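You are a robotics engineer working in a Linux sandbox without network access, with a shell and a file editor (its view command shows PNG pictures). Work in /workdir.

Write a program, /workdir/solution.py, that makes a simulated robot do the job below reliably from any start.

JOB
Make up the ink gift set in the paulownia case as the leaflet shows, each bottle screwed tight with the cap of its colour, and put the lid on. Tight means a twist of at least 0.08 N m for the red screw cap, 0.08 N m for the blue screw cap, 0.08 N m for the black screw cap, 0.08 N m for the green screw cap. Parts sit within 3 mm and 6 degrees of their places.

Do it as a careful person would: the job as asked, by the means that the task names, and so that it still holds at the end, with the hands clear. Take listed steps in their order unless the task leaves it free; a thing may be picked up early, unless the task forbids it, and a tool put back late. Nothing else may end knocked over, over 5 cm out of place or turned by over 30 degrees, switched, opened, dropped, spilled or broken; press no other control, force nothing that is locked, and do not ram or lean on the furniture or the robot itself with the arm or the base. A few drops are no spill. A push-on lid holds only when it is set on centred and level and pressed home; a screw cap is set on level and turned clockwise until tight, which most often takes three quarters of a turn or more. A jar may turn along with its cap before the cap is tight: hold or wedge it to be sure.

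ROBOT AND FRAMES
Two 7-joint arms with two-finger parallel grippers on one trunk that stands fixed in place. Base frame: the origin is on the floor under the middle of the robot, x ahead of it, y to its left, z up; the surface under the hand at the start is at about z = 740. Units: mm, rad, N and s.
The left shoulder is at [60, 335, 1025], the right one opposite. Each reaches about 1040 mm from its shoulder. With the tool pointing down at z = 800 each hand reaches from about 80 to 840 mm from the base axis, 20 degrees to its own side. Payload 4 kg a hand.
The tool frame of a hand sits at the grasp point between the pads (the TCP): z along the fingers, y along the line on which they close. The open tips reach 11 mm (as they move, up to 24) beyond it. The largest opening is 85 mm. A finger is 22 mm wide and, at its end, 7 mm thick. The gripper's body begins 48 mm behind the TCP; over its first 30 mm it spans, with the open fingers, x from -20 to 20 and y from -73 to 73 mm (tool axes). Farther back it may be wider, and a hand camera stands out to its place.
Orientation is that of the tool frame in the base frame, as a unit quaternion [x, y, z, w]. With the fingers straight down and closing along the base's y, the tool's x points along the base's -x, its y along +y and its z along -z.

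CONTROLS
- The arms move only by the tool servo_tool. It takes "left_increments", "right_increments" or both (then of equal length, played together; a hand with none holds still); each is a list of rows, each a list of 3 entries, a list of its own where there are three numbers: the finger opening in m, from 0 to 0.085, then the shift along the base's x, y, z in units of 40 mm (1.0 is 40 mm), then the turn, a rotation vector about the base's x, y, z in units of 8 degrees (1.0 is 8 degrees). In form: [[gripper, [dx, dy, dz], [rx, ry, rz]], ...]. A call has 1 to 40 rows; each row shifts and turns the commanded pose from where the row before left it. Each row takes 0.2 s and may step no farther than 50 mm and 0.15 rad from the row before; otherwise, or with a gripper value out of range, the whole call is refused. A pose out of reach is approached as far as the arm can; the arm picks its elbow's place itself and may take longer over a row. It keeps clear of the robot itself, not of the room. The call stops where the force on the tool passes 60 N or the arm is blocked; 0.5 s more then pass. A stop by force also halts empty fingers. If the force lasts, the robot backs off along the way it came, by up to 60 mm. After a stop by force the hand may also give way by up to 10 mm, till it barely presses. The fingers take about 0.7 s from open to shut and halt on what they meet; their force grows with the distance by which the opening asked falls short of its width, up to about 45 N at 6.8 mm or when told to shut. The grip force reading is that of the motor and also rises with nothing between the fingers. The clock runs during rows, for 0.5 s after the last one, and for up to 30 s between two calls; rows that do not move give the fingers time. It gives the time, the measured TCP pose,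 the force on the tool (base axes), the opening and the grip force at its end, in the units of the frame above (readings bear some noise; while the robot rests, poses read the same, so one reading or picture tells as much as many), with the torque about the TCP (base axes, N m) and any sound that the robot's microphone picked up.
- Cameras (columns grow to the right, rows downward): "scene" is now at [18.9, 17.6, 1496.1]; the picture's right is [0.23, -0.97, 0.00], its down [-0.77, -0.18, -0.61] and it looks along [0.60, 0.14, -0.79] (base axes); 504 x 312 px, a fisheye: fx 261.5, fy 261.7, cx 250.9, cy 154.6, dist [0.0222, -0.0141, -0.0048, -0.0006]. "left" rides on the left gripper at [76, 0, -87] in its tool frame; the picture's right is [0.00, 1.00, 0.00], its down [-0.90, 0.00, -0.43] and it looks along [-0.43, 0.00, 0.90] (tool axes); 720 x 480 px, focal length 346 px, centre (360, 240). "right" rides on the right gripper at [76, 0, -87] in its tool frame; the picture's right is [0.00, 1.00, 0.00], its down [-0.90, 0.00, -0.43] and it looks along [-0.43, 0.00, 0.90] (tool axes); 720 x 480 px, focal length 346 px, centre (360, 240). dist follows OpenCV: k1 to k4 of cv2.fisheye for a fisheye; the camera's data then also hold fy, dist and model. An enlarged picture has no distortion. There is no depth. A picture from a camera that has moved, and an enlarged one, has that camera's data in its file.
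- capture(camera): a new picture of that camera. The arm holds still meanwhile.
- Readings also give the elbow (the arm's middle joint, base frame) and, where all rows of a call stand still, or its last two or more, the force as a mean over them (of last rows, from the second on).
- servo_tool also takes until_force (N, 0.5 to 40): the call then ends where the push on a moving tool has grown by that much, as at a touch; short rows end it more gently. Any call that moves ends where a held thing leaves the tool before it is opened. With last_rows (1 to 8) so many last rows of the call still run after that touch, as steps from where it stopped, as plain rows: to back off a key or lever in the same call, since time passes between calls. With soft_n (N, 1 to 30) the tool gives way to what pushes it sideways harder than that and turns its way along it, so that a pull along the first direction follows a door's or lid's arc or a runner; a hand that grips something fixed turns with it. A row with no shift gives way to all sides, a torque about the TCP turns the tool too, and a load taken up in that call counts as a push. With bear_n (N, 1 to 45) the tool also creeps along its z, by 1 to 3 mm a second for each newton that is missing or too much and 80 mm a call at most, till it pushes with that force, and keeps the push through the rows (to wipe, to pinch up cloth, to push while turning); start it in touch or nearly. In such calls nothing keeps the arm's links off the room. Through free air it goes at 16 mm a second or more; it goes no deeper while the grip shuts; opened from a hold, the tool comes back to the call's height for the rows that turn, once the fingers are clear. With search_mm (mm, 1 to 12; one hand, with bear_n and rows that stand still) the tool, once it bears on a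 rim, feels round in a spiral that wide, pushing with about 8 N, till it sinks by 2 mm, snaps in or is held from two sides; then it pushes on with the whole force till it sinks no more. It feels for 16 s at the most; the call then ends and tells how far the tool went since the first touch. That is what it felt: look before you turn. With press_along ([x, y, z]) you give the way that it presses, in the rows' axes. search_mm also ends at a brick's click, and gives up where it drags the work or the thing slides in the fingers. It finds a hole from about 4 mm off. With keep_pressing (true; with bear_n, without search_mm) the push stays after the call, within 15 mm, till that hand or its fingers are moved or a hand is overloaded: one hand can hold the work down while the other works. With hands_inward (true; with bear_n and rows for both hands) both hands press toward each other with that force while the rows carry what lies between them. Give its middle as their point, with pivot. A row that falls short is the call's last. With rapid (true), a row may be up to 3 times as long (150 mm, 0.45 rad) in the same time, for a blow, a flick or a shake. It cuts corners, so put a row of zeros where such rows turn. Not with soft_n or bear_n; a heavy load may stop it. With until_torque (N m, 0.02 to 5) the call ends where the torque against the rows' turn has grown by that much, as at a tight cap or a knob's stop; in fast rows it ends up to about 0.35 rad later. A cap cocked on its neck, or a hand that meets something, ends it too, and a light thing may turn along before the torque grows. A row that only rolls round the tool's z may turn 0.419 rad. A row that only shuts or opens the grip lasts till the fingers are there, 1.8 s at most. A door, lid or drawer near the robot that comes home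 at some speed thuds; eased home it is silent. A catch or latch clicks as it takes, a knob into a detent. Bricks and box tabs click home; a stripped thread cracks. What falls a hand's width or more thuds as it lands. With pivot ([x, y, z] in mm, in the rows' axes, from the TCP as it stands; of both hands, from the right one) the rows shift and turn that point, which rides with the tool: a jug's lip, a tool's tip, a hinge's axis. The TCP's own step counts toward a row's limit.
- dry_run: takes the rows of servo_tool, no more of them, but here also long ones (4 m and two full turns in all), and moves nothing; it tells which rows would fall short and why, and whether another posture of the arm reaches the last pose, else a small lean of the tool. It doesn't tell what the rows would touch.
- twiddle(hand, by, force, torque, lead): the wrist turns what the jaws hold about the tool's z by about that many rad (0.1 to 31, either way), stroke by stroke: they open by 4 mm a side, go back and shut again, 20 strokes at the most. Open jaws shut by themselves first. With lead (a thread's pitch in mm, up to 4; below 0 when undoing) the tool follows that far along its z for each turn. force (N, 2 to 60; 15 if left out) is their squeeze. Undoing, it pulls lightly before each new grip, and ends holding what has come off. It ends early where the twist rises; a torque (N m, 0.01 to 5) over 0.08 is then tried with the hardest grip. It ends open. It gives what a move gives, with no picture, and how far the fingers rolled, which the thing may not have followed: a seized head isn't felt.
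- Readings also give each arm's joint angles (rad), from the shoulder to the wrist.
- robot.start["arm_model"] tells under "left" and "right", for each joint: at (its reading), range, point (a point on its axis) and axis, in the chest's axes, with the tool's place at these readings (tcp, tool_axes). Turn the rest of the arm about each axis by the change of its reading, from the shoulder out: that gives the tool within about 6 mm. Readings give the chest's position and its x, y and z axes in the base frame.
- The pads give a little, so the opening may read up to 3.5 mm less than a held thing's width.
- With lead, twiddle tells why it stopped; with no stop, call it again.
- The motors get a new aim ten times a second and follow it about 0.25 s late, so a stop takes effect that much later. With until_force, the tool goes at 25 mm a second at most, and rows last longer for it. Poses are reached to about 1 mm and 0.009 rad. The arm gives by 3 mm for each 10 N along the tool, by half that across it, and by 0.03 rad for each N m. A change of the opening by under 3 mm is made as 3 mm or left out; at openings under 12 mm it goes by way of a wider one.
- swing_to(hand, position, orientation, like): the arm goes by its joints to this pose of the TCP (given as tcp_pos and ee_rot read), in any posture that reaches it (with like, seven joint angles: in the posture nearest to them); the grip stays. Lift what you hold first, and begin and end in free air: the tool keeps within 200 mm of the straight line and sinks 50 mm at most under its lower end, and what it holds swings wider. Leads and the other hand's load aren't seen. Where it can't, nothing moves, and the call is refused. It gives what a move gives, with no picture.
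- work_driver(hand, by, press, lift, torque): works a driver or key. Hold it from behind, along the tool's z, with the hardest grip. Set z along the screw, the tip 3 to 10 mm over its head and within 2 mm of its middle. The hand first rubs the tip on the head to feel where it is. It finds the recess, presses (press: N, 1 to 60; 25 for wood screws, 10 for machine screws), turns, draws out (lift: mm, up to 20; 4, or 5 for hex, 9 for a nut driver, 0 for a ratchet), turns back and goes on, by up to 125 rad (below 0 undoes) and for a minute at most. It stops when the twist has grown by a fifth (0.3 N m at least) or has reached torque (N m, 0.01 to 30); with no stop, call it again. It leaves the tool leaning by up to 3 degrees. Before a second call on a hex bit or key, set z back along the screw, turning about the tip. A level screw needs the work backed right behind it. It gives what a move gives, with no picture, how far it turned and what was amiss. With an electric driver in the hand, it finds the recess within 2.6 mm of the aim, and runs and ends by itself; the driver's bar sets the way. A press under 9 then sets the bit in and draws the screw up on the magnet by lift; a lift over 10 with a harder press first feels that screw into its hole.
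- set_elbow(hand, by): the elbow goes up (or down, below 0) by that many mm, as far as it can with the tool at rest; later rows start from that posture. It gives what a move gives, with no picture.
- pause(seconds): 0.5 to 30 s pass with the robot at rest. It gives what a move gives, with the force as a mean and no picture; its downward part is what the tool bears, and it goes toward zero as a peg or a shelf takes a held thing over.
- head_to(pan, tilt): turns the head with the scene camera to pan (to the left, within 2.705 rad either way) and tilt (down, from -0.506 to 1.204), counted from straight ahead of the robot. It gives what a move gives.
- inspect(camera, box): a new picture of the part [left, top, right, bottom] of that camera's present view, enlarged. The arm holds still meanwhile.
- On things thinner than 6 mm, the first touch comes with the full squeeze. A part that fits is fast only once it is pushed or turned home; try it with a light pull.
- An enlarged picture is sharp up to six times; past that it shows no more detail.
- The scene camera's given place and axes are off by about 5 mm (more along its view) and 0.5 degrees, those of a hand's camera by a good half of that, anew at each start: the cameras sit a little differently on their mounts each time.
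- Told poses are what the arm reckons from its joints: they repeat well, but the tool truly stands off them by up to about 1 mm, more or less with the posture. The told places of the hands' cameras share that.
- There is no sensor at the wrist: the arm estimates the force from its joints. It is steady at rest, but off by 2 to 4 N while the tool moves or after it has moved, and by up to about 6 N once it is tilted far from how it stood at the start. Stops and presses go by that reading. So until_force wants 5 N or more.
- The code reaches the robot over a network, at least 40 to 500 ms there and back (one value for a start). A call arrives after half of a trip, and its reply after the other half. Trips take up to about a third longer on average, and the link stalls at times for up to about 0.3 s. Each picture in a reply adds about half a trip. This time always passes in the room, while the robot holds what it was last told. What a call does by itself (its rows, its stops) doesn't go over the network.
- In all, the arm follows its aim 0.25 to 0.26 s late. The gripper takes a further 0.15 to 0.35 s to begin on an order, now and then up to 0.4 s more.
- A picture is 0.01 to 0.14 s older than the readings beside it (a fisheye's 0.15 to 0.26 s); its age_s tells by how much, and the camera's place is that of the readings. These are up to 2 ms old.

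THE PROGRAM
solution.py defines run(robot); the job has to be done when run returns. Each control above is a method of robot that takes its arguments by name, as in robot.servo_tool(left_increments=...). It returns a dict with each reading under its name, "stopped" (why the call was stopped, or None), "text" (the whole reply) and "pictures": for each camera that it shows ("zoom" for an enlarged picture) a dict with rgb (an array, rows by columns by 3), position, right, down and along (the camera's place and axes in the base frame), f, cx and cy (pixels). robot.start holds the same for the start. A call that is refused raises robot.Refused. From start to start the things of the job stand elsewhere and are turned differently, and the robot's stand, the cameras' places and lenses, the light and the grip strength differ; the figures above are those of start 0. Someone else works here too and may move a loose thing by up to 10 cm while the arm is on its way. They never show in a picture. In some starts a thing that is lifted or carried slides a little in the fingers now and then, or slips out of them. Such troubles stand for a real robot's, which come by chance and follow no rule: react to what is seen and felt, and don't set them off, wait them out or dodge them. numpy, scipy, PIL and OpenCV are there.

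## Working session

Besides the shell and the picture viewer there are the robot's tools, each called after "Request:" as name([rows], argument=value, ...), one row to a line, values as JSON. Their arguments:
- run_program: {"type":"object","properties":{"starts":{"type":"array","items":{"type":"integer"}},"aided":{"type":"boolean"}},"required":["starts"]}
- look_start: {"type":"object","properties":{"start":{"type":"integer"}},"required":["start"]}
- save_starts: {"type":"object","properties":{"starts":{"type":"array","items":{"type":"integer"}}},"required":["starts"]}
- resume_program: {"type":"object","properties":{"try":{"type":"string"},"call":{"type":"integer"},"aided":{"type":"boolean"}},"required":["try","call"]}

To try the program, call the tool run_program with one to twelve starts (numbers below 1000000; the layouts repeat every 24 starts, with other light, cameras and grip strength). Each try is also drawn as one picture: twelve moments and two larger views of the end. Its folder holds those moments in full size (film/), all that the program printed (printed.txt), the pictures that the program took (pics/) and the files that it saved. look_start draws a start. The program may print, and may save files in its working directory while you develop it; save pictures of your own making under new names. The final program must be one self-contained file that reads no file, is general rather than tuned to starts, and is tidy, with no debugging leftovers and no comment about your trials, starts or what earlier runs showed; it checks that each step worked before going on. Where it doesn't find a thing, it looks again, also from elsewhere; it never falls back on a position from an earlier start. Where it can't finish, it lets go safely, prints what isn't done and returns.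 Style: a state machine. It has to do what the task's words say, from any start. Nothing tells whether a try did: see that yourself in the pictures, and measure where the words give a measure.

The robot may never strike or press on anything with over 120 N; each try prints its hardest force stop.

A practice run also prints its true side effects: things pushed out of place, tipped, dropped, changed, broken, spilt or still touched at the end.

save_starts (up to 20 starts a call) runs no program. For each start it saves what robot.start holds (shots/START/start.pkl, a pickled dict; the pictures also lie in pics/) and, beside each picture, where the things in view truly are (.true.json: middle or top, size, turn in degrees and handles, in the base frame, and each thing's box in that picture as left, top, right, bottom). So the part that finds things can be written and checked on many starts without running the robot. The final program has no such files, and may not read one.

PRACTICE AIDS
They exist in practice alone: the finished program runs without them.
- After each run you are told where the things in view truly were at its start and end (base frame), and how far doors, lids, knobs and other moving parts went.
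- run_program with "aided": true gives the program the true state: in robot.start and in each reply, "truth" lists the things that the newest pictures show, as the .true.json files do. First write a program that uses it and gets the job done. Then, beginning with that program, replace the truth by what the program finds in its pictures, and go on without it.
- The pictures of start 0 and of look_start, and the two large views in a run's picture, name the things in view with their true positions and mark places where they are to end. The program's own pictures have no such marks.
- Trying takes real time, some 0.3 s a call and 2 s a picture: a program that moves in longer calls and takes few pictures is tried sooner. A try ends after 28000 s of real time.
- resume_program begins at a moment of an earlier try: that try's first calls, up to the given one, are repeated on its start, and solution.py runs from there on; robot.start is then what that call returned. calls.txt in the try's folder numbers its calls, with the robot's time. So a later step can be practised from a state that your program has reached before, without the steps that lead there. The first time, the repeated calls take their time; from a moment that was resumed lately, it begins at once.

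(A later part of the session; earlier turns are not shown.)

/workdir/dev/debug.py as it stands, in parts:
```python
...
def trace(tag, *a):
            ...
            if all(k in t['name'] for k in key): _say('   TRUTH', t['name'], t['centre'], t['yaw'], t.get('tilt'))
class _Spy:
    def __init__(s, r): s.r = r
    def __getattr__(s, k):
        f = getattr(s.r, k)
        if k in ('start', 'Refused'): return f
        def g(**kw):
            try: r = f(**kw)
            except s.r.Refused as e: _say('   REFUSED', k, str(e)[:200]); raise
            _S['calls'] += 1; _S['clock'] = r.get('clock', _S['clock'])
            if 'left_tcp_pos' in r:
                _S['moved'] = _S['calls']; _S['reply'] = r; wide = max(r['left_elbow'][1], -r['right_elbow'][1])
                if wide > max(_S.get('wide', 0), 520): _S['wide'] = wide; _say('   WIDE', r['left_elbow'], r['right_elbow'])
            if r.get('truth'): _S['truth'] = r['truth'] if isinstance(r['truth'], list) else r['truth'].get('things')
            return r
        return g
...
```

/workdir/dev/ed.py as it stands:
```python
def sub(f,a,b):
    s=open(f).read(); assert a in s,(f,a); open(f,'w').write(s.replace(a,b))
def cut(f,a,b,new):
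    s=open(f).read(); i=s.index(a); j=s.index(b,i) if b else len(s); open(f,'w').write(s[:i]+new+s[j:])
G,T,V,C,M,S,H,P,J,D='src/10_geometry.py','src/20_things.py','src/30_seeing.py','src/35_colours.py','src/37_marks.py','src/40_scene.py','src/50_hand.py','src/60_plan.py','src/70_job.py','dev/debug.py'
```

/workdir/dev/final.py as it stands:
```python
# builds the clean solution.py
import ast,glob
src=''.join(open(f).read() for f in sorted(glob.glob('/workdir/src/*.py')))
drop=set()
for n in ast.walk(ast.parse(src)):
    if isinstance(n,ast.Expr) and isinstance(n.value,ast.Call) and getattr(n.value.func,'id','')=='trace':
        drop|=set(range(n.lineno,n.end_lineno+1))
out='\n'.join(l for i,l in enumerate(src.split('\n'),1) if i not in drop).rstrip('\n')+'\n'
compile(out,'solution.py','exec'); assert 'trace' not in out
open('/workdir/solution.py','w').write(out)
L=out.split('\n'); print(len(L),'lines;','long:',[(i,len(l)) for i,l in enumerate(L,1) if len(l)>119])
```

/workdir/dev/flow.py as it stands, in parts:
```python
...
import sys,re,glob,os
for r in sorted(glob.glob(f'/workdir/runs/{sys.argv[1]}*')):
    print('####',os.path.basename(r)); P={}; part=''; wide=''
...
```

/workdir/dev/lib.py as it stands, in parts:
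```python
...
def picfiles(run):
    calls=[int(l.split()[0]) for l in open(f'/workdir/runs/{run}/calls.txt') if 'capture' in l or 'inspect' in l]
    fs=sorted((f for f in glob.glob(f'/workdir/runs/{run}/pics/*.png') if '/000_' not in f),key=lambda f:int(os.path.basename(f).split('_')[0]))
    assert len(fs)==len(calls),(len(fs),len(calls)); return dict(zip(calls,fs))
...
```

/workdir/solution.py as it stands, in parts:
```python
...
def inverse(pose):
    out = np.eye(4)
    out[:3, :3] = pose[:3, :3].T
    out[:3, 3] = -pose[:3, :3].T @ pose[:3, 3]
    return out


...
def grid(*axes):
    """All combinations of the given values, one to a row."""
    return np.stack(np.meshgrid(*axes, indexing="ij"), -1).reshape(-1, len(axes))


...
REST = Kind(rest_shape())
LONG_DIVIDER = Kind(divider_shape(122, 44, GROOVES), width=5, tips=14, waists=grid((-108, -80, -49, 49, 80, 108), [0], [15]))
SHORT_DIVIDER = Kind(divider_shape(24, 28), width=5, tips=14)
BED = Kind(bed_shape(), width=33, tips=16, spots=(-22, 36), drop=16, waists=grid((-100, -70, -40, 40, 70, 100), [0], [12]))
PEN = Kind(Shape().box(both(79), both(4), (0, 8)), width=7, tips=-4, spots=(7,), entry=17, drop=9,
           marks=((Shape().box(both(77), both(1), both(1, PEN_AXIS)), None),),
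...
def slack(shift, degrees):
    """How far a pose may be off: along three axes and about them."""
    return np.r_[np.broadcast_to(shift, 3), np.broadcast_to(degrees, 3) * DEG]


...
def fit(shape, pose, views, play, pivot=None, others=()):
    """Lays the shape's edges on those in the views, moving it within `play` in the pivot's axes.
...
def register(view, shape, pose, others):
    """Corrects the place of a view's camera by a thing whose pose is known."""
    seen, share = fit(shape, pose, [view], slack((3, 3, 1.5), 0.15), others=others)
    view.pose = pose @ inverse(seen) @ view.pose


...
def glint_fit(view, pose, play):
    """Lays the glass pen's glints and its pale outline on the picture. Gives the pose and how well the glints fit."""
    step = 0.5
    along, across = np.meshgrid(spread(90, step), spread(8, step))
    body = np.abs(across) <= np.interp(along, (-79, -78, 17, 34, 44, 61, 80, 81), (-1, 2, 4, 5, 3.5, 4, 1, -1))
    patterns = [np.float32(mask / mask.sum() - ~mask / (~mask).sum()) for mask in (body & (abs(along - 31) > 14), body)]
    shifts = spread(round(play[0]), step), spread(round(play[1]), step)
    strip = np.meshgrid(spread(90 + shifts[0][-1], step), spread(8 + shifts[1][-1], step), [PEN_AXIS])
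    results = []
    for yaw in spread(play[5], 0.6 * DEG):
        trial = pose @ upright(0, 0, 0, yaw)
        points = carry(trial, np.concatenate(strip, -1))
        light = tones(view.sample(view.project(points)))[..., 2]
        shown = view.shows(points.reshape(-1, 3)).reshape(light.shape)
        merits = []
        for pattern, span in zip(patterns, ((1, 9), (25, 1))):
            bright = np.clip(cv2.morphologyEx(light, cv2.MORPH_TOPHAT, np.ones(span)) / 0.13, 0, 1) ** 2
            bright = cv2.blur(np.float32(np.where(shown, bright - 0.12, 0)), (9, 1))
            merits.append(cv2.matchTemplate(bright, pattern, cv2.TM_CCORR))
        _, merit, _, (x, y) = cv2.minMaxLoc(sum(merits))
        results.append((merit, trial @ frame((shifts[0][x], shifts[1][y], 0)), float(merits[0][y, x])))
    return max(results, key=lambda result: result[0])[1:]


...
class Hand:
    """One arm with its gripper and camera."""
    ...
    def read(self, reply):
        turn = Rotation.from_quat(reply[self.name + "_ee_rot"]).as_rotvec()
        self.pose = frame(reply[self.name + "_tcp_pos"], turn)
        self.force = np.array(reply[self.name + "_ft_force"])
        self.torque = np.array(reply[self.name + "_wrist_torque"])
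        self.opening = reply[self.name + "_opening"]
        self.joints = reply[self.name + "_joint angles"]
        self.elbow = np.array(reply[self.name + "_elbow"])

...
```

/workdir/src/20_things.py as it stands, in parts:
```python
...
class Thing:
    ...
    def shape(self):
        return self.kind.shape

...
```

```bash
cd /workdir && python3 - <<'E'
exec(open('dev/ed.py').read())
sub(T,"width=5, tips=14, waists=grid((-108","width=5, tips=14,\n                    waists=grid((-108")
sub(T,"drop=16, waists=grid((-100","drop=16,\n           waists=grid((-100")
sub(C,"    patterns = [np.float32(mask / mask.sum() - ~mask / (~mask).sum()) for mask in (body & (abs(along - 31) > 14), body)]",
"    glinting = body & (abs(along - 31) > 14)\n    patterns = [np.float32(mask / mask.sum() - ~mask / (~mask).sum()) for mask in (glinting, body)]")
sub(V,'''    seen, share = fit(shape, pose, [view], slack((3, 3, 1.5), 0.15), others=others)
    trace("note", "register", inverse(pose) @ seen, float(share))''','''    seen, _ = fit(shape, pose, [view], slack((3, 3, 1.5), 0.15), others=others)
    trace("note", "register", inverse(pose) @ seen, float(_))''')
sub(H,'''        self.force = np.array(reply[self.name + "_ft_force"])
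        self.torque = np.array(reply[self.name + "_wrist_torque"])
''','')
sub(D,"class _Spy:",'''_read0 = Hand.read
def _read1(h, r): _read0(h, r); h.force = np.array(r[h.name + "_ft_force"]); h.torque = np.array(r[h.name + "_wrist_torque"])
Hand.read = _read1
class _Spy:''')
E
python3 dev/final.py; cp solution.py final_025.py; cp -r src src_025
```

```text
2144 lines; long: []
```

Request:
run_program(starts=[48,49,50,51,52,53,54,55,56,57,58,59])

```text
start 48: the program ran to its end; ended at 2557 s after 1307 calls; force stops 0; side effects: none; picture: runs/025_start48/film.png
truly, at the start (base frame, mm): long divider middle [711.0, 288.0, 763.0], turned -97.0 degrees; short divider middle [677.0, 383.0, 763.0], turned -7.0 degrees; short divider middle [670.0, 323.0, 763.0], turned -7.0 degrees; short divider middle [664.0, 264.0, 763.0], turned -7.0 degrees; short divider middle [657.0, 204.0, 763.0], turned -7.0 degrees; square red ink bottle middle [543.0, 312.0, 765.0], turned -92.0 degrees; square blue ink bottle middle [396.0, -108.0, 765.0], turned 178.0 degrees; square black ink bottle middle [660.0, 82.0, 765.0], turned 67.0 degrees; square green ink bottle middle [418.0, 340.0, 765.0], turned -108.0 degrees; porcelain rinse cup middle [408.0, -222.0, 764.0], turned 169.0 degrees; flocked pen bed middle [558.0, -406.0, 752.0], turned -138.0 degrees; gift glass pen middle [701.0, -34.0, 757.0], turned -127.0 degrees; paulownia case lid middle [835.0, -385.0, 766.0], turned 68.0 degrees; red screw cap middle [369.0, -385.0, 748.0], turned -126.0 degrees; blue screw cap middle [439.0, 87.0, 748.0], turned -161.0 degrees; black screw cap middle [678.0, -159.0, 748.0], turned 72.0 degrees
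truly, at the end (base frame, mm): long divider middle [562.0, -48.0, 760.0], turned -92.0 degrees; short divider middle [539.0, 26.0, 760.0], turned -1.0 degrees; short divider middle [538.0, -23.0, 760.0], turned -1.0 degrees; square red ink bottle middle [540.0, 51.0, 770.0], turned -92.0 degrees; square blue ink bottle middle [539.0, 1.0, 770.0], turned -93.0 degrees; square black ink bottle middle [537.0, -47.0, 770.0], turned -90.0 degrees; flocked pen bed middle [581.0, -49.0, 757.0], turned -92.0 degrees; gift glass pen middle [580.0, -48.0, 767.0], turned -91.0 degrees; paulownia case lid middle [557.0, -49.0, 794.0], turned -92.0 degrees; red screw cap middle [540.0, 51.0, 791.0], turned 99.0 degrees; blue screw cap middle [539.0, 1.0, 791.0], turned 2.0 degrees; black screw cap middle [537.0, -47.0, 791.0], turned -77.0 degrees
The gift set is made up.

start 49: the program ran to its end; ended at 1937 s after 1167 calls; force stops 0; side effects: none; picture: runs/025_start49/film.png
truly, at the start (base frame, mm): long divider middle [728.0, 176.0, 763.0], turned -92.0 degrees; short divider middle [687.0, 268.0, 763.0], turned -2.0 degrees; short divider middle [685.0, 208.0, 763.0], turned -2.0 degrees; short divider middle [683.0, 148.0, 763.0], turned -2.0 degrees; short divider middle [682.0, 88.0, 763.0], turned -2.0 degrees; square red ink bottle middle [509.0, 182.0, 765.0], turned 111.0 degrees; square blue ink bottle middle [573.0, 325.0, 765.0], turned 19.0 degrees; square black ink bottle middle [433.0, 422.0, 765.0], turned -115.0 degrees; square green ink bottle middle [692.0, 401.0, 765.0], turned 130.0 degrees; porcelain rinse cup middle [369.0, -119.0, 764.0], turned -15.0 degrees; flocked pen bed middle [581.0, -364.0, 752.0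], turned -88.0 degrees; gift glass pen middle [680.0, -150.0, 757.0], turned -79.0 degrees; paulownia case lid middle [728.0, -389.0, 766.0], turned -70.0 degrees; red screw cap middle [428.0, -61.0, 748.0], turned -61.0 degrees; blue screw cap middle [465.0, -275.0, 748.0], turned -73.0 degrees; black screw cap middle [474.0, -418.0, 748.0], turned 140.0 degrees
truly, at the end (base frame, mm): long divider middle [557.0, -53.0, 760.0], turned -90.0 degrees; short divider middle [532.0, 20.0, 760.0], turned 0.0 degrees; short divider middle [531.0, -29.0, 760.0], turned -1.0 degrees; short divider middle [532.0, -78.0, 760.0], turned 0.0 degrees; short divider middle [532.0, -127.0, 760.0], turned 0.0 degrees; square red ink bottle middle [532.0, 45.0, 770.0], turned -92.0 degrees; square blue ink bottle middle [532.0, -5.0, 770.0], turned -91.0 degrees; square black ink bottle middle [532.0, -53.0, 770.0], turned -91.0 degrees; square green ink bottle middle [532.0, -102.0, 770.0], turned -90.0 degrees; porcelain rinse cup middle [532.0, -152.0, 769.0], turned 165.0 degrees; flocked pen bed middle [577.0, -54.0, 757.0], turned -90.0 degrees; gift glass pen middle [577.0, -53.0, 767.0], turned -90.0 degrees; paulownia case lid middle [552.0, -54.0, 794.0], turned -90.0 degrees; red screw cap middle [532.0, 45.0, 791.0], turned 116.0 degrees; blue screw cap middle [532.0, -5.0, 791.0], turned 133.0 degrees
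The gift set is made up.

start 50: the program ran to its end; ended at 2005 s after 1225 calls; force stops 0; side effects: none; picture: runs/025_start50/film.png
truly, at the start (base frame, mm): long divider middle [683.0, 353.0, 763.0], turned -82.0 degrees; short divider middle [627.0, 436.0, 763.0], turned 8.0 degrees; short divider middle [635.0, 376.0, 763.0], turned 8.0 degrees; short divider middle [644.0, 317.0, 763.0], turned 8.0 degrees; short divider middle [652.0, 257.0, 763.0], turned 8.0 degrees; square red ink bottle middle [420.0, -70.0, 765.0], turned 100.0 degrees; square blue ink bottle middle [422.0, 357.0, 765.0], turned 86.0 degrees; square black ink bottle middle [513.0, 544.0, 765.0], turned -130.0 degrees; square green ink bottle middle [525.0, 421.0, 765.0], turned -3.0 degrees; porcelain rinse cup middle [748.0, -45.0, 764.0], turned 109.0 degrees; flocked pen bed middle [432.0, -192.0, 752.0], turned 165.0 degrees; gift glass pen middle [696.0, 86.0, 757.0], turned -96.0 degrees; paulownia case lid middle [770.0, -347.0, 766.0], turned -16.0 degrees; red screw cap middle [381.0, -363.0, 748.0], turned -21.0 degrees; blue screw cap middle [599.0, -121.0, 748.0], turned -126.0 degrees; black screw cap middle [423.0, -273.0, 748.0], turned 47.0 degrees
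truly, at the end (base frame, mm): long divider middle [570.0, 55.0, 760.0], turned -92.0 degrees; short divider middle [547.0, 129.0, 760.0], turned -2.0 degrees; short divider middle [546.0, 80.0, 760.0], turned -1.0 degrees; short divider middle [545.0, 31.0, 760.0], turned -1.0 degrees; short divider middle [543.0, -18.0, 760.0], turned -1.0 degrees; square red ink bottle middle [548.0, 153.0, 770.0], turned -90.0 degrees; square blue ink bottle middle [546.0, 104.0, 770.0], turned -92.0 degrees; square black ink bottle middle [545.0, 56.0, 770.0], turned -92.0 degrees; square green ink bottle middle [544.0, 7.0, 770.0], turned -91.0 degrees; porcelain rinse cup middle [542.0, -42.0, 769.0], turned -80.0 degrees; flocked pen bed middle [590.0, 53.0, 757.0], turned -91.0 degrees; gift glass pen middle [591.0, 53.0, 767.0], turned -91.0 degrees; paulownia case lid middle [564.0, 54.0, 794.0], turned -92.0 degrees; red screw cap middle [548.0, 153.0, 791.0], turned -154.0 degrees; blue screw cap middle [546.0, 104.0, 791.0], turned 101.0 degrees; black screw cap middle [545.0, 56.0, 791.0], turned -103.0 degrees
The gift set is made up.

start 51: the program ran to its end; ended at 2112 s after 1140 calls; force stops 0; side effects: none; picture: runs/025_start51/film.png
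truly, at the start (base frame, mm): long divider middle [801.0, 239.0, 763.0], turned -96.0 degrees; short divider middle [766.0, 333.0, 763.0], turned -6.0 degrees; short divider middle [760.0, 274.0, 763.0], turned -6.0 degrees; short divider middle [754.0, 214.0, 763.0], turned -6.0 degrees; short divider middle [748.0, 154.0, 763.0], turned -6.0 degrees; square red ink bottle middle [403.0, 37.0, 765.0], turned 176.0 degrees; square blue ink bottle middle [555.0, 184.0, 765.0], turned 93.0 degrees; square black ink bottle middle [467.0, 437.0, 765.0], turned 165.0 degrees; square green ink bottle middle [663.0, 166.0, 765.0], turned 16.0 degrees; porcelain rinse cup middle [607.0, -339.0, 764.0], turned -6.0 degrees; flocked pen bed middle [546.0, -518.0, 752.0], turned 156.0 degrees; gift glass pen middle [723.0, 10.0, 757.0], turned -95.0 degrees; paulownia case lid middle [762.0, -345.0, 766.0], turned 95.0 degrees; red screw cap middle [461.0, 11.0, 748.0], turned -52.0 degrees; blue screw cap middle [482.0, -115.0, 748.0], turned -21.0 degrees; black screw cap middle [479.0, -284.0, 748.0], turned -118.0 degrees
truly, at the end (base frame, mm): long divider middle [617.0, -52.0, 760.0], turned -91.0 degrees; short divider middle [594.0, 22.0, 760.0], turned -2.0 degrees; short divider middle [593.0, -27.0, 760.0], turned -2.0 degrees; short divider middle [591.0, -76.0, 760.0], turned -2.0 degrees; short divider middle [590.0, -126.0, 760.0], turned -2.0 degrees; square red ink bottle middle [595.0, 46.0, 770.0], turned -92.0 degrees; square blue ink bottle middle [594.0, -3.0, 770.0], turned -92.0 degrees; square black ink bottle middle [593.0, -52.0, 770.0], turned -93.0 degrees; square green ink bottle middle [592.0, -100.0, 770.0], turned -92.0 degrees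; flocked pen bed middle [637.0, -53.0, 757.0], turned -91.0 degrees; gift glass pen middle [636.0, -51.0, 767.0], turned -92.0 degrees; paulownia case lid middle [612.0, -53.0, 794.0], turned -91.0 degrees; red screw cap middle [595.0, 46.0, 791.0], turned 126.0 degrees; blue screw cap middle [594.0, -3.0, 791.0], turned 175.0 degrees; black screw cap middle [593.0, -52.0, 791.0], turned 90.0 degrees
The gift set is made up.

start 52: the program ran to its end; ended at 2348 s after 1205 calls; force stops 0; side effects: none; picture: runs/025_start52/film.png
truly, at the start (base frame, mm): long divider middle [737.0, 286.0, 763.0], turned -77.0 degrees; short divider middle [674.0, 364.0, 763.0], turned 13.0 degrees; short divider middle [687.0, 305.0, 763.0], turned 13.0 degrees; short divider middle [700.0, 247.0, 763.0], turned 13.0 degrees; short divider middle [714.0, 188.0, 763.0], turned 13.0 degrees; square red ink bottle middle [413.0, -111.0, 765.0], turned 156.0 degrees; square blue ink bottle middle [301.0, 266.0, 765.0], turned 81.0 degrees; square black ink bottle middle [497.0, 355.0, 765.0], turned 74.0 degrees; square green ink bottle middle [539.0, 505.0, 765.0], turned 30.0 degrees; porcelain rinse cup middle [535.0, -367.0, 764.0], turned 108.0 degrees; flocked pen bed middle [634.0, -455.0, 752.0], turned -3.0 degrees; gift glass pen middle [642.0, -36.0, 757.0], turned -86.0 degrees; paulownia case lid middle [728.0, -346.0, 766.0], turned -2.0 degrees; red screw cap middle [497.0, -286.0, 748.0], turned -9.0 degrees; blue screw cap middle [723.0, -17.0, 748.0], turned 25.0 degrees; black screw cap middle [434.0, -494.0, 748.0], turned 148.0 degrees
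truly, at the end (base frame, mm): long divider middle [564.0, -48.0, 760.0], turned -90.0 degrees; short divider middle [538.0, 25.0, 760.0], turned 1.0 degrees; short divider middle [538.0, -24.0, 760.0], turned 0.0 degrees; short divider middle [539.0, -73.0, 760.0], turned 1.0 degrees; short divider middle [539.0, -122.0, 760.0], turned 1.0 degrees; square red ink bottle middle [539.0, 49.0, 770.0], turned -90.0 degrees; square blue ink bottle middle [538.0, 0.0, 770.0], turned -90.0 degrees; square black ink bottle middle [539.0, -48.0, 770.0], turned -89.0 degrees; square green ink bottle middle [540.0, -96.0, 770.0], turned -89.0 degrees; flocked pen bed middle [584.0, -48.0, 757.0], turned -89.0 degrees; gift glass pen middle [583.0, -47.0, 767.0], turned -89.0 degrees; paulownia case lid middle [558.0, -49.0, 794.0], turned -90.0 degrees; red screw cap middle [539.0, 49.0, 791.0], turned -159.0 degrees; blue screw cap middle [538.0, 0.0, 791.0], turned -154.0 degrees; green screw cap middle [540.0, -96.0, 791.0], turned 133.0 degrees
The gift set is made up.

start 53: the program ran to its end; ended at 2863 s after 1451 calls; force stops 0; side effects: none; picture: runs/025_start53/film.png
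truly, at the start (base frame, mm): long divider middle [714.0, 395.0, 763.0], turned -95.0 degrees; short divider middle [678.0, 489.0, 763.0], turned -5.0 degrees; short divider middle [672.0, 429.0, 763.0], turned -5.0 degrees; short divider middle [667.0, 369.0, 763.0], turned -5.0 degrees; short divider middle [662.0, 309.0, 763.0], turned -5.0 degrees; square red ink bottle middle [439.0, 92.0, 765.0], turned 157.0 degrees; square blue ink bottle middle [759.0, 73.0, 765.0], turned -60.0 degrees; square black ink bottle middle [564.0, 325.0, 765.0], turned -66.0 degrees; square green ink bottle middle [526.0, 411.0, 765.0], turned -169.0 degrees; porcelain rinse cup middle [304.0, 18.0, 764.0], turned -47.0 degrees; flocked pen bed middle [442.0, -216.0, 752.0], turned -151.0 degrees; gift glass pen middle [682.0, 69.0, 757.0], turned -88.0 degrees; paulownia case lid middle [778.0, -240.0, 766.0], turned -15.0 degrees; red screw cap middle [440.0, -371.0, 748.0], turned 154.0 degrees; blue screw cap middle [690.0, -66.0, 748.0], turned -81.0 degrees; black screw cap middle [559.0, -83.0, 748.0], turned 85.0 degrees
truly, at the end (base frame, mm): long divider middle [571.0, 100.0, 760.0], turned -89.0 degrees; short divider middle [545.0, 173.0, 760.0], turned 1.0 degrees; short divider middle [546.0, 124.0, 760.0], turned -179.0 degrees; short divider middle [546.0, 76.0, 760.0], turned 1.0 degrees; short divider middle [548.0, 26.0, 760.0], turned 1.0 degrees; square red ink bottle middle [545.0, 197.0, 770.0], turned -91.0 degrees; square blue ink bottle middle [546.0, 148.0, 770.0], turned -89.0 degrees; square black ink bottle middle [547.0, 100.0, 770.0], turned -91.0 degrees; square green ink bottle middle [548.0, 52.0, 770.0], turned -89.0 degrees; porcelain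 rinse cup middle [548.0, 2.0, 769.0], turned 148.0 degrees; flocked pen bed middle [591.0, 101.0, 757.0], turned -89.0 degrees; gift glass pen middle [592.0, 98.0, 767.0], turned -88.0 degrees; paulownia case lid middle [566.0, 99.0, 794.0], turned -89.0 degrees; red screw cap middle [545.0, 197.0, 791.0], turned 18.0 degrees; blue screw cap middle [546.0, 148.0, 791.0], turned 113.0 degrees; black screw cap middle [547.0, 100.0, 791.0], turned -50.0 degrees
The gift set is made up.

start 54: the program ran to its end; ended at 1959 s after 1182 calls; force stops 0; side effects: none; picture: runs/025_start54/film.png
truly, at the start (base frame, mm): long divider middle [760.0, 425.0, 763.0], turned -89.0 degrees; short divider middle [717.0, 395.0, 763.0], turned 1.0 degrees; short divider middle [717.0, 335.0, 763.0], turned 1.0 degrees; square red ink bottle middle [415.0, 398.0, 765.0], turned 134.0 degrees; square blue ink bottle middle [599.0, 307.0, 765.0], turned -180.0 degrees; square black ink bottle middle [408.0, 305.0, 765.0], turned -163.0 degrees; square green ink bottle middle [523.0, 320.0, 765.0], turned 48.0 degrees; porcelain rinse cup middle [677.0, -75.0, 764.0], turned -179.0 degrees; flocked pen bed middle [598.0, -233.0, 752.0], turned 115.0 degrees; gift glass pen middle [672.0, 40.0, 757.0], turned -102.0 degrees; paulownia case lid middle [793.0, -306.0, 766.0], turned -117.0 degrees; red screw cap middle [487.0, -80.0, 748.0], turned -2.0 degrees; blue screw cap middle [741.0, -44.0, 748.0], turned 77.0 degrees; black screw cap middle [381.0, 25.0, 748.0], turned 64.0 degrees; green screw cap middle [423.0, 120.0, 748.0], turned 2.0 degrees; paulownia case middle [550.0, 100.0, 758.0], turned -90.0 degrees
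truly, at the end (base frame, mm): long divider middle [559.0, 107.0, 760.0], turned -91.0 degrees; short divider middle [537.0, 181.0, 760.0], turned -1.0 degrees; short divider middle [535.0, 133.0, 760.0], turned -1.0 degrees; short divider middle [533.0, 34.0, 760.0], turned -1.0 degrees; square red ink bottle middle [538.0, 206.0, 770.0], turned -91.0 degrees; square blue ink bottle middle [537.0, 157.0, 770.0], turned -91.0 degrees; square black ink bottle middle [535.0, 108.0, 770.0], turned -89.0 degrees; porcelain rinse cup middle [532.0, 11.0, 769.0], turned 16.0 degrees; flocked pen bed middle [580.0, 107.0, 757.0], turned -91.0 degrees; gift glass pen middle [579.0, 108.0, 767.0], turned -91.0 degrees; paulownia case lid middle [554.0, 106.0, 794.0], turned -91.0 degrees; red screw cap middle [538.0, 206.0, 791.0], turned -137.0 degrees; blue screw cap middle [537.0, 157.0, 791.0], turned -103.0 degrees; black screw cap middle [535.0, 108.0, 791.0], turned -115.0 degrees
The gift set is made up.

start 55: the program ran to its end; ended at 2003 s after 1225 calls; force stops 0; side effects: none; picture: runs/025_start55/film.png
truly, at the start (base frame, mm): long divider middle [714.0, 371.0, 763.0], turned -94.0 degrees; short divider middle [677.0, 465.0, 763.0], turned -4.0 degrees; short divider middle [672.0, 405.0, 763.0], turned -4.0 degrees; short divider middle [667.0, 345.0, 763.0], turned -4.0 degrees; short divider middle [663.0, 285.0, 763.0], turned -4.0 degrees; square red ink bottle middle [570.0, 281.0, 765.0], turned 180.0 degrees; square blue ink bottle middle [477.0, 372.0, 765.0], turned -67.0 degrees; square black ink bottle middle [793.0, 325.0, 765.0], turned 16.0 degrees; square green ink bottle middle [519.0, 486.0, 765.0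], turned 31.0 degrees; porcelain rinse cup middle [579.0, -139.0, 764.0], turned 86.0 degrees; flocked pen bed middle [467.0, -437.0, 752.0], turned -71.0 degrees; gift glass pen middle [672.0, 61.0, 757.0], turned -89.0 degrees; paulownia case lid middle [675.0, -316.0, 766.0], turned -96.0 degrees; red screw cap middle [657.0, -86.0, 748.0], turned -61.0 degrees; blue screw cap middle [741.0, 141.0, 748.0], turned -19.0 degrees; black screw cap middle [774.0, -256.0, 748.0], turned 112.0 degrees
truly, at the end (base frame, mm): long divider middle [559.0, 55.0, 760.0], turned -91.0 degrees; short divider middle [536.0, 129.0, 760.0], turned -1.0 degrees; short divider middle [536.0, 80.0, 760.0], turned -1.0 degrees; short divider middle [534.0, 31.0, 760.0], turned -1.0 degrees; short divider middle [533.0, -18.0, 760.0], turned -1.0 degrees; square red ink bottle middle [537.0, 154.0, 770.0], turned -90.0 degrees; square blue ink bottle middle [536.0, 105.0, 770.0], turned -91.0 degrees; square black ink bottle middle [535.0, 56.0, 770.0], turned -91.0 degrees; square green ink bottle middle [534.0, 8.0, 770.0], turned -91.0 degrees; porcelain rinse cup middle [532.0, -43.0, 769.0], turned -79.0 degrees; flocked pen bed middle [579.0, 55.0, 757.0], turned -91.0 degrees; gift glass pen middle [579.0, 55.0, 767.0], turned -91.0 degrees; paulownia case lid middle [555.0, 54.0, 794.0], turned -91.0 degrees; red screw cap middle [537.0, 154.0, 791.0], turned 133.0 degrees; blue screw cap middle [536.0, 105.0, 791.0], turned 131.0 degrees; green screw cap middle [534.0, 8.0, 791.0], turned 125.0 degrees
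The gift set is made up.

start 56: the program ran to its end; ended at 2419 s after 1299 calls; force stops 0; side effects: none; picture: runs/025_start56/film.png
truly, at the start (base frame, mm): long divider middle [713.0, 358.0, 763.0], turned -90.0 degrees; short divider middle [669.0, 448.0, 763.0], turned 0.0 degrees; short divider middle [669.0, 388.0, 763.0], turned 0.0 degrees; short divider middle [669.0, 328.0, 763.0], turned 0.0 degrees; short divider middle [669.0, 268.0, 763.0], turned 0.0 degrees; square red ink bottle middle [513.0, 409.0, 765.0], turned -21.0 degrees; square blue ink bottle middle [647.0, 159.0, 765.0], turned 122.0 degrees; square black ink bottle middle [534.0, 239.0, 765.0], turned -59.0 degrees; square green ink bottle middle [514.0, 489.0, 765.0], turned 163.0 degrees; porcelain rinse cup middle [391.0, -98.0, 764.0], turned -63.0 degrees; flocked pen bed middle [562.0, -297.0, 752.0], turned 2.0 degrees; gift glass pen middle [645.0, 13.0, 757.0], turned -80.0 degrees; paulownia case lid middle [842.0, -313.0, 766.0], turned 146.0 degrees; red screw cap middle [475.0, -199.0, 748.0], turned 108.0 degrees; blue screw cap middle [705.0, -76.0, 748.0], turned -115.0 degrees; black screw cap middle [777.0, -54.0, 748.0], turned -53.0 degrees
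truly, at the end (base frame, mm): short divider middle [531.0, -18.0, 760.0], turned 0.0 degrees; short divider middle [532.0, -67.0, 760.0], turned 0.0 degrees; square black ink bottle middle [532.0, 7.0, 770.0], turned -90.0 degrees; square green ink bottle middle [532.0, -41.0, 770.0], turned -90.0 degrees; porcelain rinse cup middle [532.0, -91.0, 769.0], turned 117.0 degrees; paulownia case lid middle [551.0, 7.0, 794.0], turned -90.0 degrees; black screw cap middle [532.0, 7.0, 791.0], turned -54.0 degrees
The gift set is made up.

start 57: the program ran to its end; ended at 2265 s after 1239 calls; force stops 0; side effects: none; picture: runs/025_start57/film.png
truly, at the start (base frame, mm): long divider middle [735.0, 384.0, 763.0], turned -92.0 degrees; short divider middle [695.0, 476.0, 763.0], turned -2.0 degrees; short divider middle [693.0, 416.0, 763.0], turned -2.0 degrees; short divider middle [690.0, 356.0, 763.0], turned -2.0 degrees; short divider middle [688.0, 296.0, 763.0], turned -2.0 degrees; square red ink bottle middle [670.0, 199.0, 765.0], turned 38.0 degrees; square blue ink bottle middle [560.0, 394.0, 765.0], turned -8.0 degrees; square black ink bottle middle [554.0, 528.0, 765.0], turned -62.0 degrees; square green ink bottle middle [560.0, 333.0, 765.0], turned -2.0 degrees; porcelain rinse cup middle [754.0, 38.0, 764.0], turned -35.0 degrees; flocked pen bed middle [326.0, -296.0, 752.0], turned 127.0 degrees; gift glass pen middle [667.0, 33.0, 757.0], turned -105.0 degrees; paulownia case lid middle [732.0, -317.0, 766.0], turned -107.0 degrees; red screw cap middle [444.0, -301.0, 748.0], turned 46.0 degrees; blue screw cap middle [686.0, -78.0, 748.0], turned -30.0 degrees; black screw cap middle [453.0, 21.0, 748.0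], turned -157.0 degrees
truly, at the end (base frame, mm): long divider middle [559.0, 101.0, 760.0], turned -90.0 degrees; short divider middle [535.0, 175.0, 760.0], turned -1.0 degrees; short divider middle [534.0, 126.0, 760.0], turned 0.0 degrees; short divider middle [534.0, 77.0, 760.0], turned 0.0 degrees; short divider middle [533.0, 28.0, 760.0], turned 0.0 degrees; square red ink bottle middle [535.0, 199.0, 770.0], turned -92.0 degrees; square blue ink bottle middle [535.0, 151.0, 770.0], turned -92.0 degrees; square black ink bottle middle [535.0, 102.0, 770.0], turned -89.0 degrees; square green ink bottle middle [535.0, 53.0, 770.0], turned -90.0 degrees; porcelain rinse cup middle [534.0, 3.0, 769.0], turned 145.0 degrees; flocked pen bed middle [579.0, 101.0, 757.0], turned -90.0 degrees; gift glass pen middle [580.0, 102.0, 767.0], turned -179.0 degrees; paulownia case lid middle [554.0, 101.0, 794.0], turned -90.0 degrees; red screw cap middle [535.0, 199.0, 791.0], turned -106.0 degrees; blue screw cap middle [535.0, 151.0, 791.0], turned 164.0 degrees; black screw cap middle [535.0, 102.0, 791.0], turned -154.0 degrees
The gift set is made up.

start 58: the program ran to its end; ended at 1960 s after 1221 calls; force stops 0; side effects: none; picture: runs/025_start58/film.png
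truly, at the start (base frame, mm): long divider middle [711.0, 406.0, 763.0], turned -89.0 degrees; short divider middle [665.0, 495.0, 763.0], turned 1.0 degrees; short divider middle [666.0, 435.0, 763.0], turned 1.0 degrees; short divider middle [667.0, 375.0, 763.0], turned 1.0 degrees; short divider middle [668.0, 315.0, 763.0], turned 1.0 degrees; square red ink bottle middle [647.0, 180.0, 765.0], turned -166.0 degrees; square blue ink bottle middle [729.0, 195.0, 765.0], turned 10.0 degrees; square black ink bottle middle [516.0, 408.0, 765.0], turned 81.0 degrees; square green ink bottle middle [381.0, 436.0, 765.0], turned 177.0 degrees; porcelain rinse cup middle [435.0, -16.0, 764.0], turned -102.0 degrees; flocked pen bed middle [499.0, -354.0, 752.0], turned -100.0 degrees; gift glass pen middle [678.0, 70.0, 757.0], turned -125.0 degrees; paulownia case lid middle [781.0, -262.0, 766.0], turned -94.0 degrees; red screw cap middle [601.0, -160.0, 748.0], turned -11.0 degrees; blue screw cap middle [482.0, -175.0, 748.0], turned 107.0 degrees; black screw cap middle [682.0, -49.0, 748.0], turned -3.0 degrees
truly, at the end (base frame, mm): paulownia case lid middle [560.0, 54.0, 794.0], turned -92.0 degrees
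The gift set is made up.

start 59: the program ran to its end; ended at 2381 s after 1199 calls; force stops 0; side effects: none; picture: runs/025_start59/film.png
truly, at the start (base frame, mm): long divider middle [735.0, 372.0, 763.0], turned -101.0 degrees; short divider middle [709.0, 468.0, 763.0], turned -11.0 degrees; short divider middle [697.0, 409.0, 763.0], turned -11.0 degrees; short divider middle [674.0, 292.0, 763.0], turned -11.0 degrees; square red ink bottle middle [593.0, 568.0, 765.0], turned 50.0 degrees; square blue ink bottle middle [348.0, 193.0, 765.0], turned -140.0 degrees; square black ink bottle middle [842.0, 401.0, 765.0], turned 94.0 degrees; square green ink bottle middle [485.0, 444.0, 765.0], turned 110.0 degrees; porcelain rinse cup middle [493.0, -245.0, 764.0], turned -121.0 degrees; flocked pen bed middle [571.0, -280.0, 752.0], turned -84.0 degrees; gift glass pen middle [677.0, 108.0, 757.0], turned -91.0 degrees; paulownia case lid middle [682.0, -275.0, 766.0], turned 96.0 degrees; red screw cap middle [452.0, -39.0, 748.0], turned 120.0 degrees; blue screw cap middle [507.0, 270.0, 748.0], turned 75.0 degrees; black screw cap middle [491.0, -373.0, 748.0], turned 120.0 degrees; green screw cap middle [820.0, -228.0, 748.0], turned 148.0 degrees
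truly, at the end (base frame, mm): long divider middle [566.0, 105.0, 760.0], turned -91.0 degrees; short divider middle [543.0, 179.0, 760.0], turned -1.0 degrees; short divider middle [542.0, 130.0, 760.0], turned -1.0 degrees; short divider middle [541.0, 81.0, 760.0], turned -1.0 degrees; short divider middle [539.0, 32.0, 760.0], turned -1.0 degrees; square red ink bottle middle [544.0, 203.0, 770.0], turned -91.0 degrees; square blue ink bottle middle [543.0, 154.0, 770.0], turned -91.0 degrees; square black ink bottle middle [541.0, 105.0, 770.0], turned -91.0 degrees; square green ink bottle middle [540.0, 57.0, 770.0], turned -91.0 degrees; porcelain rinse cup middle [538.0, 7.0, 769.0], turned 90.0 degrees; flocked pen bed middle [585.0, 103.0, 757.0], turned -91.0 degrees; gift glass pen middle [587.0, 105.0, 767.0], turned -92.0 degrees; paulownia case lid middle [560.0, 104.0, 794.0], turned -91.0 degrees; red screw cap middle [544.0, 203.0, 791.0], turned -60.0 degrees; blue screw cap middle [543.0, 154.0, 791.0], turned 180.0 degrees; black screw cap middle [541.0, 105.0, 791.0], turned -15.0 degrees
The gift set is made up.
```

```bash
cd /workdir; ls runs/025_start57; ls runs/025_start57/pics | grep png | tail -22 | tr '\n' ' '; cat dev/mont.py; tail -5 runs/025_start57/calls.txt | cut -c1-200; cat runs/025_start*/printed.txt | sort | uniq -c | cut -c1-150
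```

```text
calls.txt
film
film.png
pics
printed.txt
solution.py
838_zoom.png 841_left.png 855_left.png 857_zoom.png 868_left.png 871_left.png 881_left.png 883_zoom.png 897_right.png 900_right.png 910_right.png 912_zoom.png 914_right.png 916_zoom.png 932_right.png 934_zoom.png 948_right.png 950_zoom.png 956_right.png 979_right.png 981_zoom.png 988_right.png import sys,cv2,glob,numpy as np,os
# usage: mont.py out cols scale files...
out,cols,sc=sys.argv[1],int(sys.argv[2]),float(sys.argv[3]); fs=sys.argv[4:]
ims=[]
for f in fs:
    im=cv2.imread(f)
    if os.environ.get('FLIP'): im=im[::-1,::-1].copy()
    if os.environ.get('GAMMA'): im=(255*(im/255.)**float(os.environ['GAMMA'])).astype(np.uint8)
    W,H=int(720*sc),int(480*sc); k=min(W/im.shape[1],H/im.shape[0])
    im=cv2.resize(im,None,fx=k,fy=k,interpolation=cv2.INTER_AREA if k<1 else cv2.INTER_CUBIC)[:H,:W]
    c=np.zeros((H,W,3),np.uint8); c[:im.shape[0],:im.shape[1]]=im
    cv2.putText(c,os.path.basename(f)[:-4],(4,14),0,0.5,(0,255,255),1); ims.append(c)
while len(ims)%cols: ims.append(ims[0]*0)
cv2.imwrite(out,np.vstack([np.hstack(ims[i:i+cols]) for i in range(0,len(ims),cols)]))
1235 2256.3 s servo_tool
1236 2258.1 s servo_tool
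1237 2261.0 s servo_tool
1238 2264.0 s servo_tool
1239 2265.2 s servo_tool
     12 The gift set is made up.
```

```bash
cd /workdir && for k in 56 57 58; do ls runs/025_start$k/pics | grep png | sort -n | tail -26 | sed 's/.png//' | tr '\n' ' '; echo; done; cat runs/025_start57/pics/981_zoom.json | head -c 600; ls runs/025_start57/pics | grep true | head -3
```

```text
1248_right 1253_right 1260_right 1279_left 1288_right 1296_zoom 1298_zoom 1300_zoom 1307_right 1310_right 1320_right 1322_zoom 1324_right 1326_zoom 1331_right 1333_zoom 1336_right 1338_zoom 1341_right 1343_zoom 1345_right 1347_zoom 1349_right 1351_zoom 1359_right 1361_zoom 
1182_zoom 1185_right 1198_right 1200_zoom 1211_left 1214_left 1227_left 1230_left 1240_left 1243_zoom 1245_left 1247_zoom 1257_left 1259_zoom 1266_right 1269_right 1276_right 1278_zoom 1280_right 1282_zoom 1286_right 1288_zoom 1290_right 1292_zoom 1300_right 1302_zoom 
1153_zoom 1156_right 1167_right 1169_zoom 1183_right 1186_right 1196_right 1198_zoom 1200_right 1202_zoom 1212_right 1214_zoom 1220_right 1223_right 1240_left 1243_left 1251_left 1253_zoom 1255_left 1257_zoom 1262_left 1264_zoom 1266_left 1268_zoom 1277_left 1279_zoom 
{"position": [18.2, 13.7, 1494.7], "right": [0.1823, -0.9832, 0.0], "down": [-0.7887, -0.1462, -0.5971], "along": [0.5871, 0.1089, -0.8022], "f": 1372.0, "cx": 245.7, "cy": 244.0, "age_s": 0.247}
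```

```bash
cd /workdir && cat > dev/before_lid.py <<'E'
# before_lid.py RUNPREFIX: the last hand and head pictures of the open case in each try
import sys,glob,os,cv2,numpy as np
H=[];Z=[]
for r in sorted(glob.glob(f'/workdir/runs/{sys.argv[1]}*')):
    fs=sorted(glob.glob(r+'/pics/*.png'),key=lambda f:int(os.path.basename(f).split('_')[0]))
    z=['zoom' in f for f in fs]; i=max(k for k in range(len(z)-1) if not z[k] and not z[k+1])
    while not z[i]: i-=1
    print(os.path.basename(r),os.path.basename(fs[i-1]),os.path.basename(fs[i]))
    g=lambda f:(255*(cv2.imread(f)/255.)**.7).astype(np.uint8)
    h=g(fs[i-1])[::-1,::-1][70:320,110:610].copy(); zz=g(fs[i]); c=zz.shape[0]//2; zz=cv2.resize(zz[c-125:c+125],(500,250))
    for im,L in((h,H),(zz,Z)): cv2.putText(im,r.split('start')[-1],(3,16),0,.6,(0,255,255),2); L.append(im)
for n,L in(('a',H),('b',Z)):
    while len(L)%3: L.append(L[0]*0)
    cv2.imwrite(f'/workdir/view/{n}.png',np.vstack([np.hstack(L[i:i+3]) for i in range(0,len(L),3)]))
E
python3 dev/before_lid.py 025
```

```text
025_start48 1268_right.png 1270_zoom.png
025_start49 1179_right.png 1181_zoom.png
025_start50 1232_left.png 1234_zoom.png
025_start51 1156_right.png 1158_zoom.png
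025_start52 1221_right.png 1223_zoom.png
025_start53 1450_left.png 1452_zoom.png
025_start54 1173_right.png 1175_zoom.png
025_start55 1240_right.png 1242_zoom.png
025_start56 1298_zoom.png 1300_zoom.png
025_start57 1257_left.png 1259_zoom.png
025_start58 1212_right.png 1214_zoom.png
025_start59 1215_right.png 1217_zoom.pngTraceback (most recent call last):
  File "/workdir/dev/before_lid.py", line 14, in <module>
    cv2.imwrite(f'/workdir/view/{n}.png',np.vstack([np.hstack(L[i:i+3]) for i in range(0,len(L),3)]))
                                         ~~~~~~~~~^^^^^^^^^^^^^^^^^^^^^^^^^^^^^^^^^^^^^^^^^^^^^^^^^^
    return _nx.concatenate(arrs, 0, dtype=dtype, casting=casting)
           ~~~~~~~~~~~~~~~^^^^^^^^^^^^^^^^^^^^^^^^^^^^^^^^^^^^^^^
ValueError: all the input array dimensions except for the concatenation axis must match exactly, but along dimension 1, the array at index 0 has size 1500 and the array at index 2 has size 1394
```

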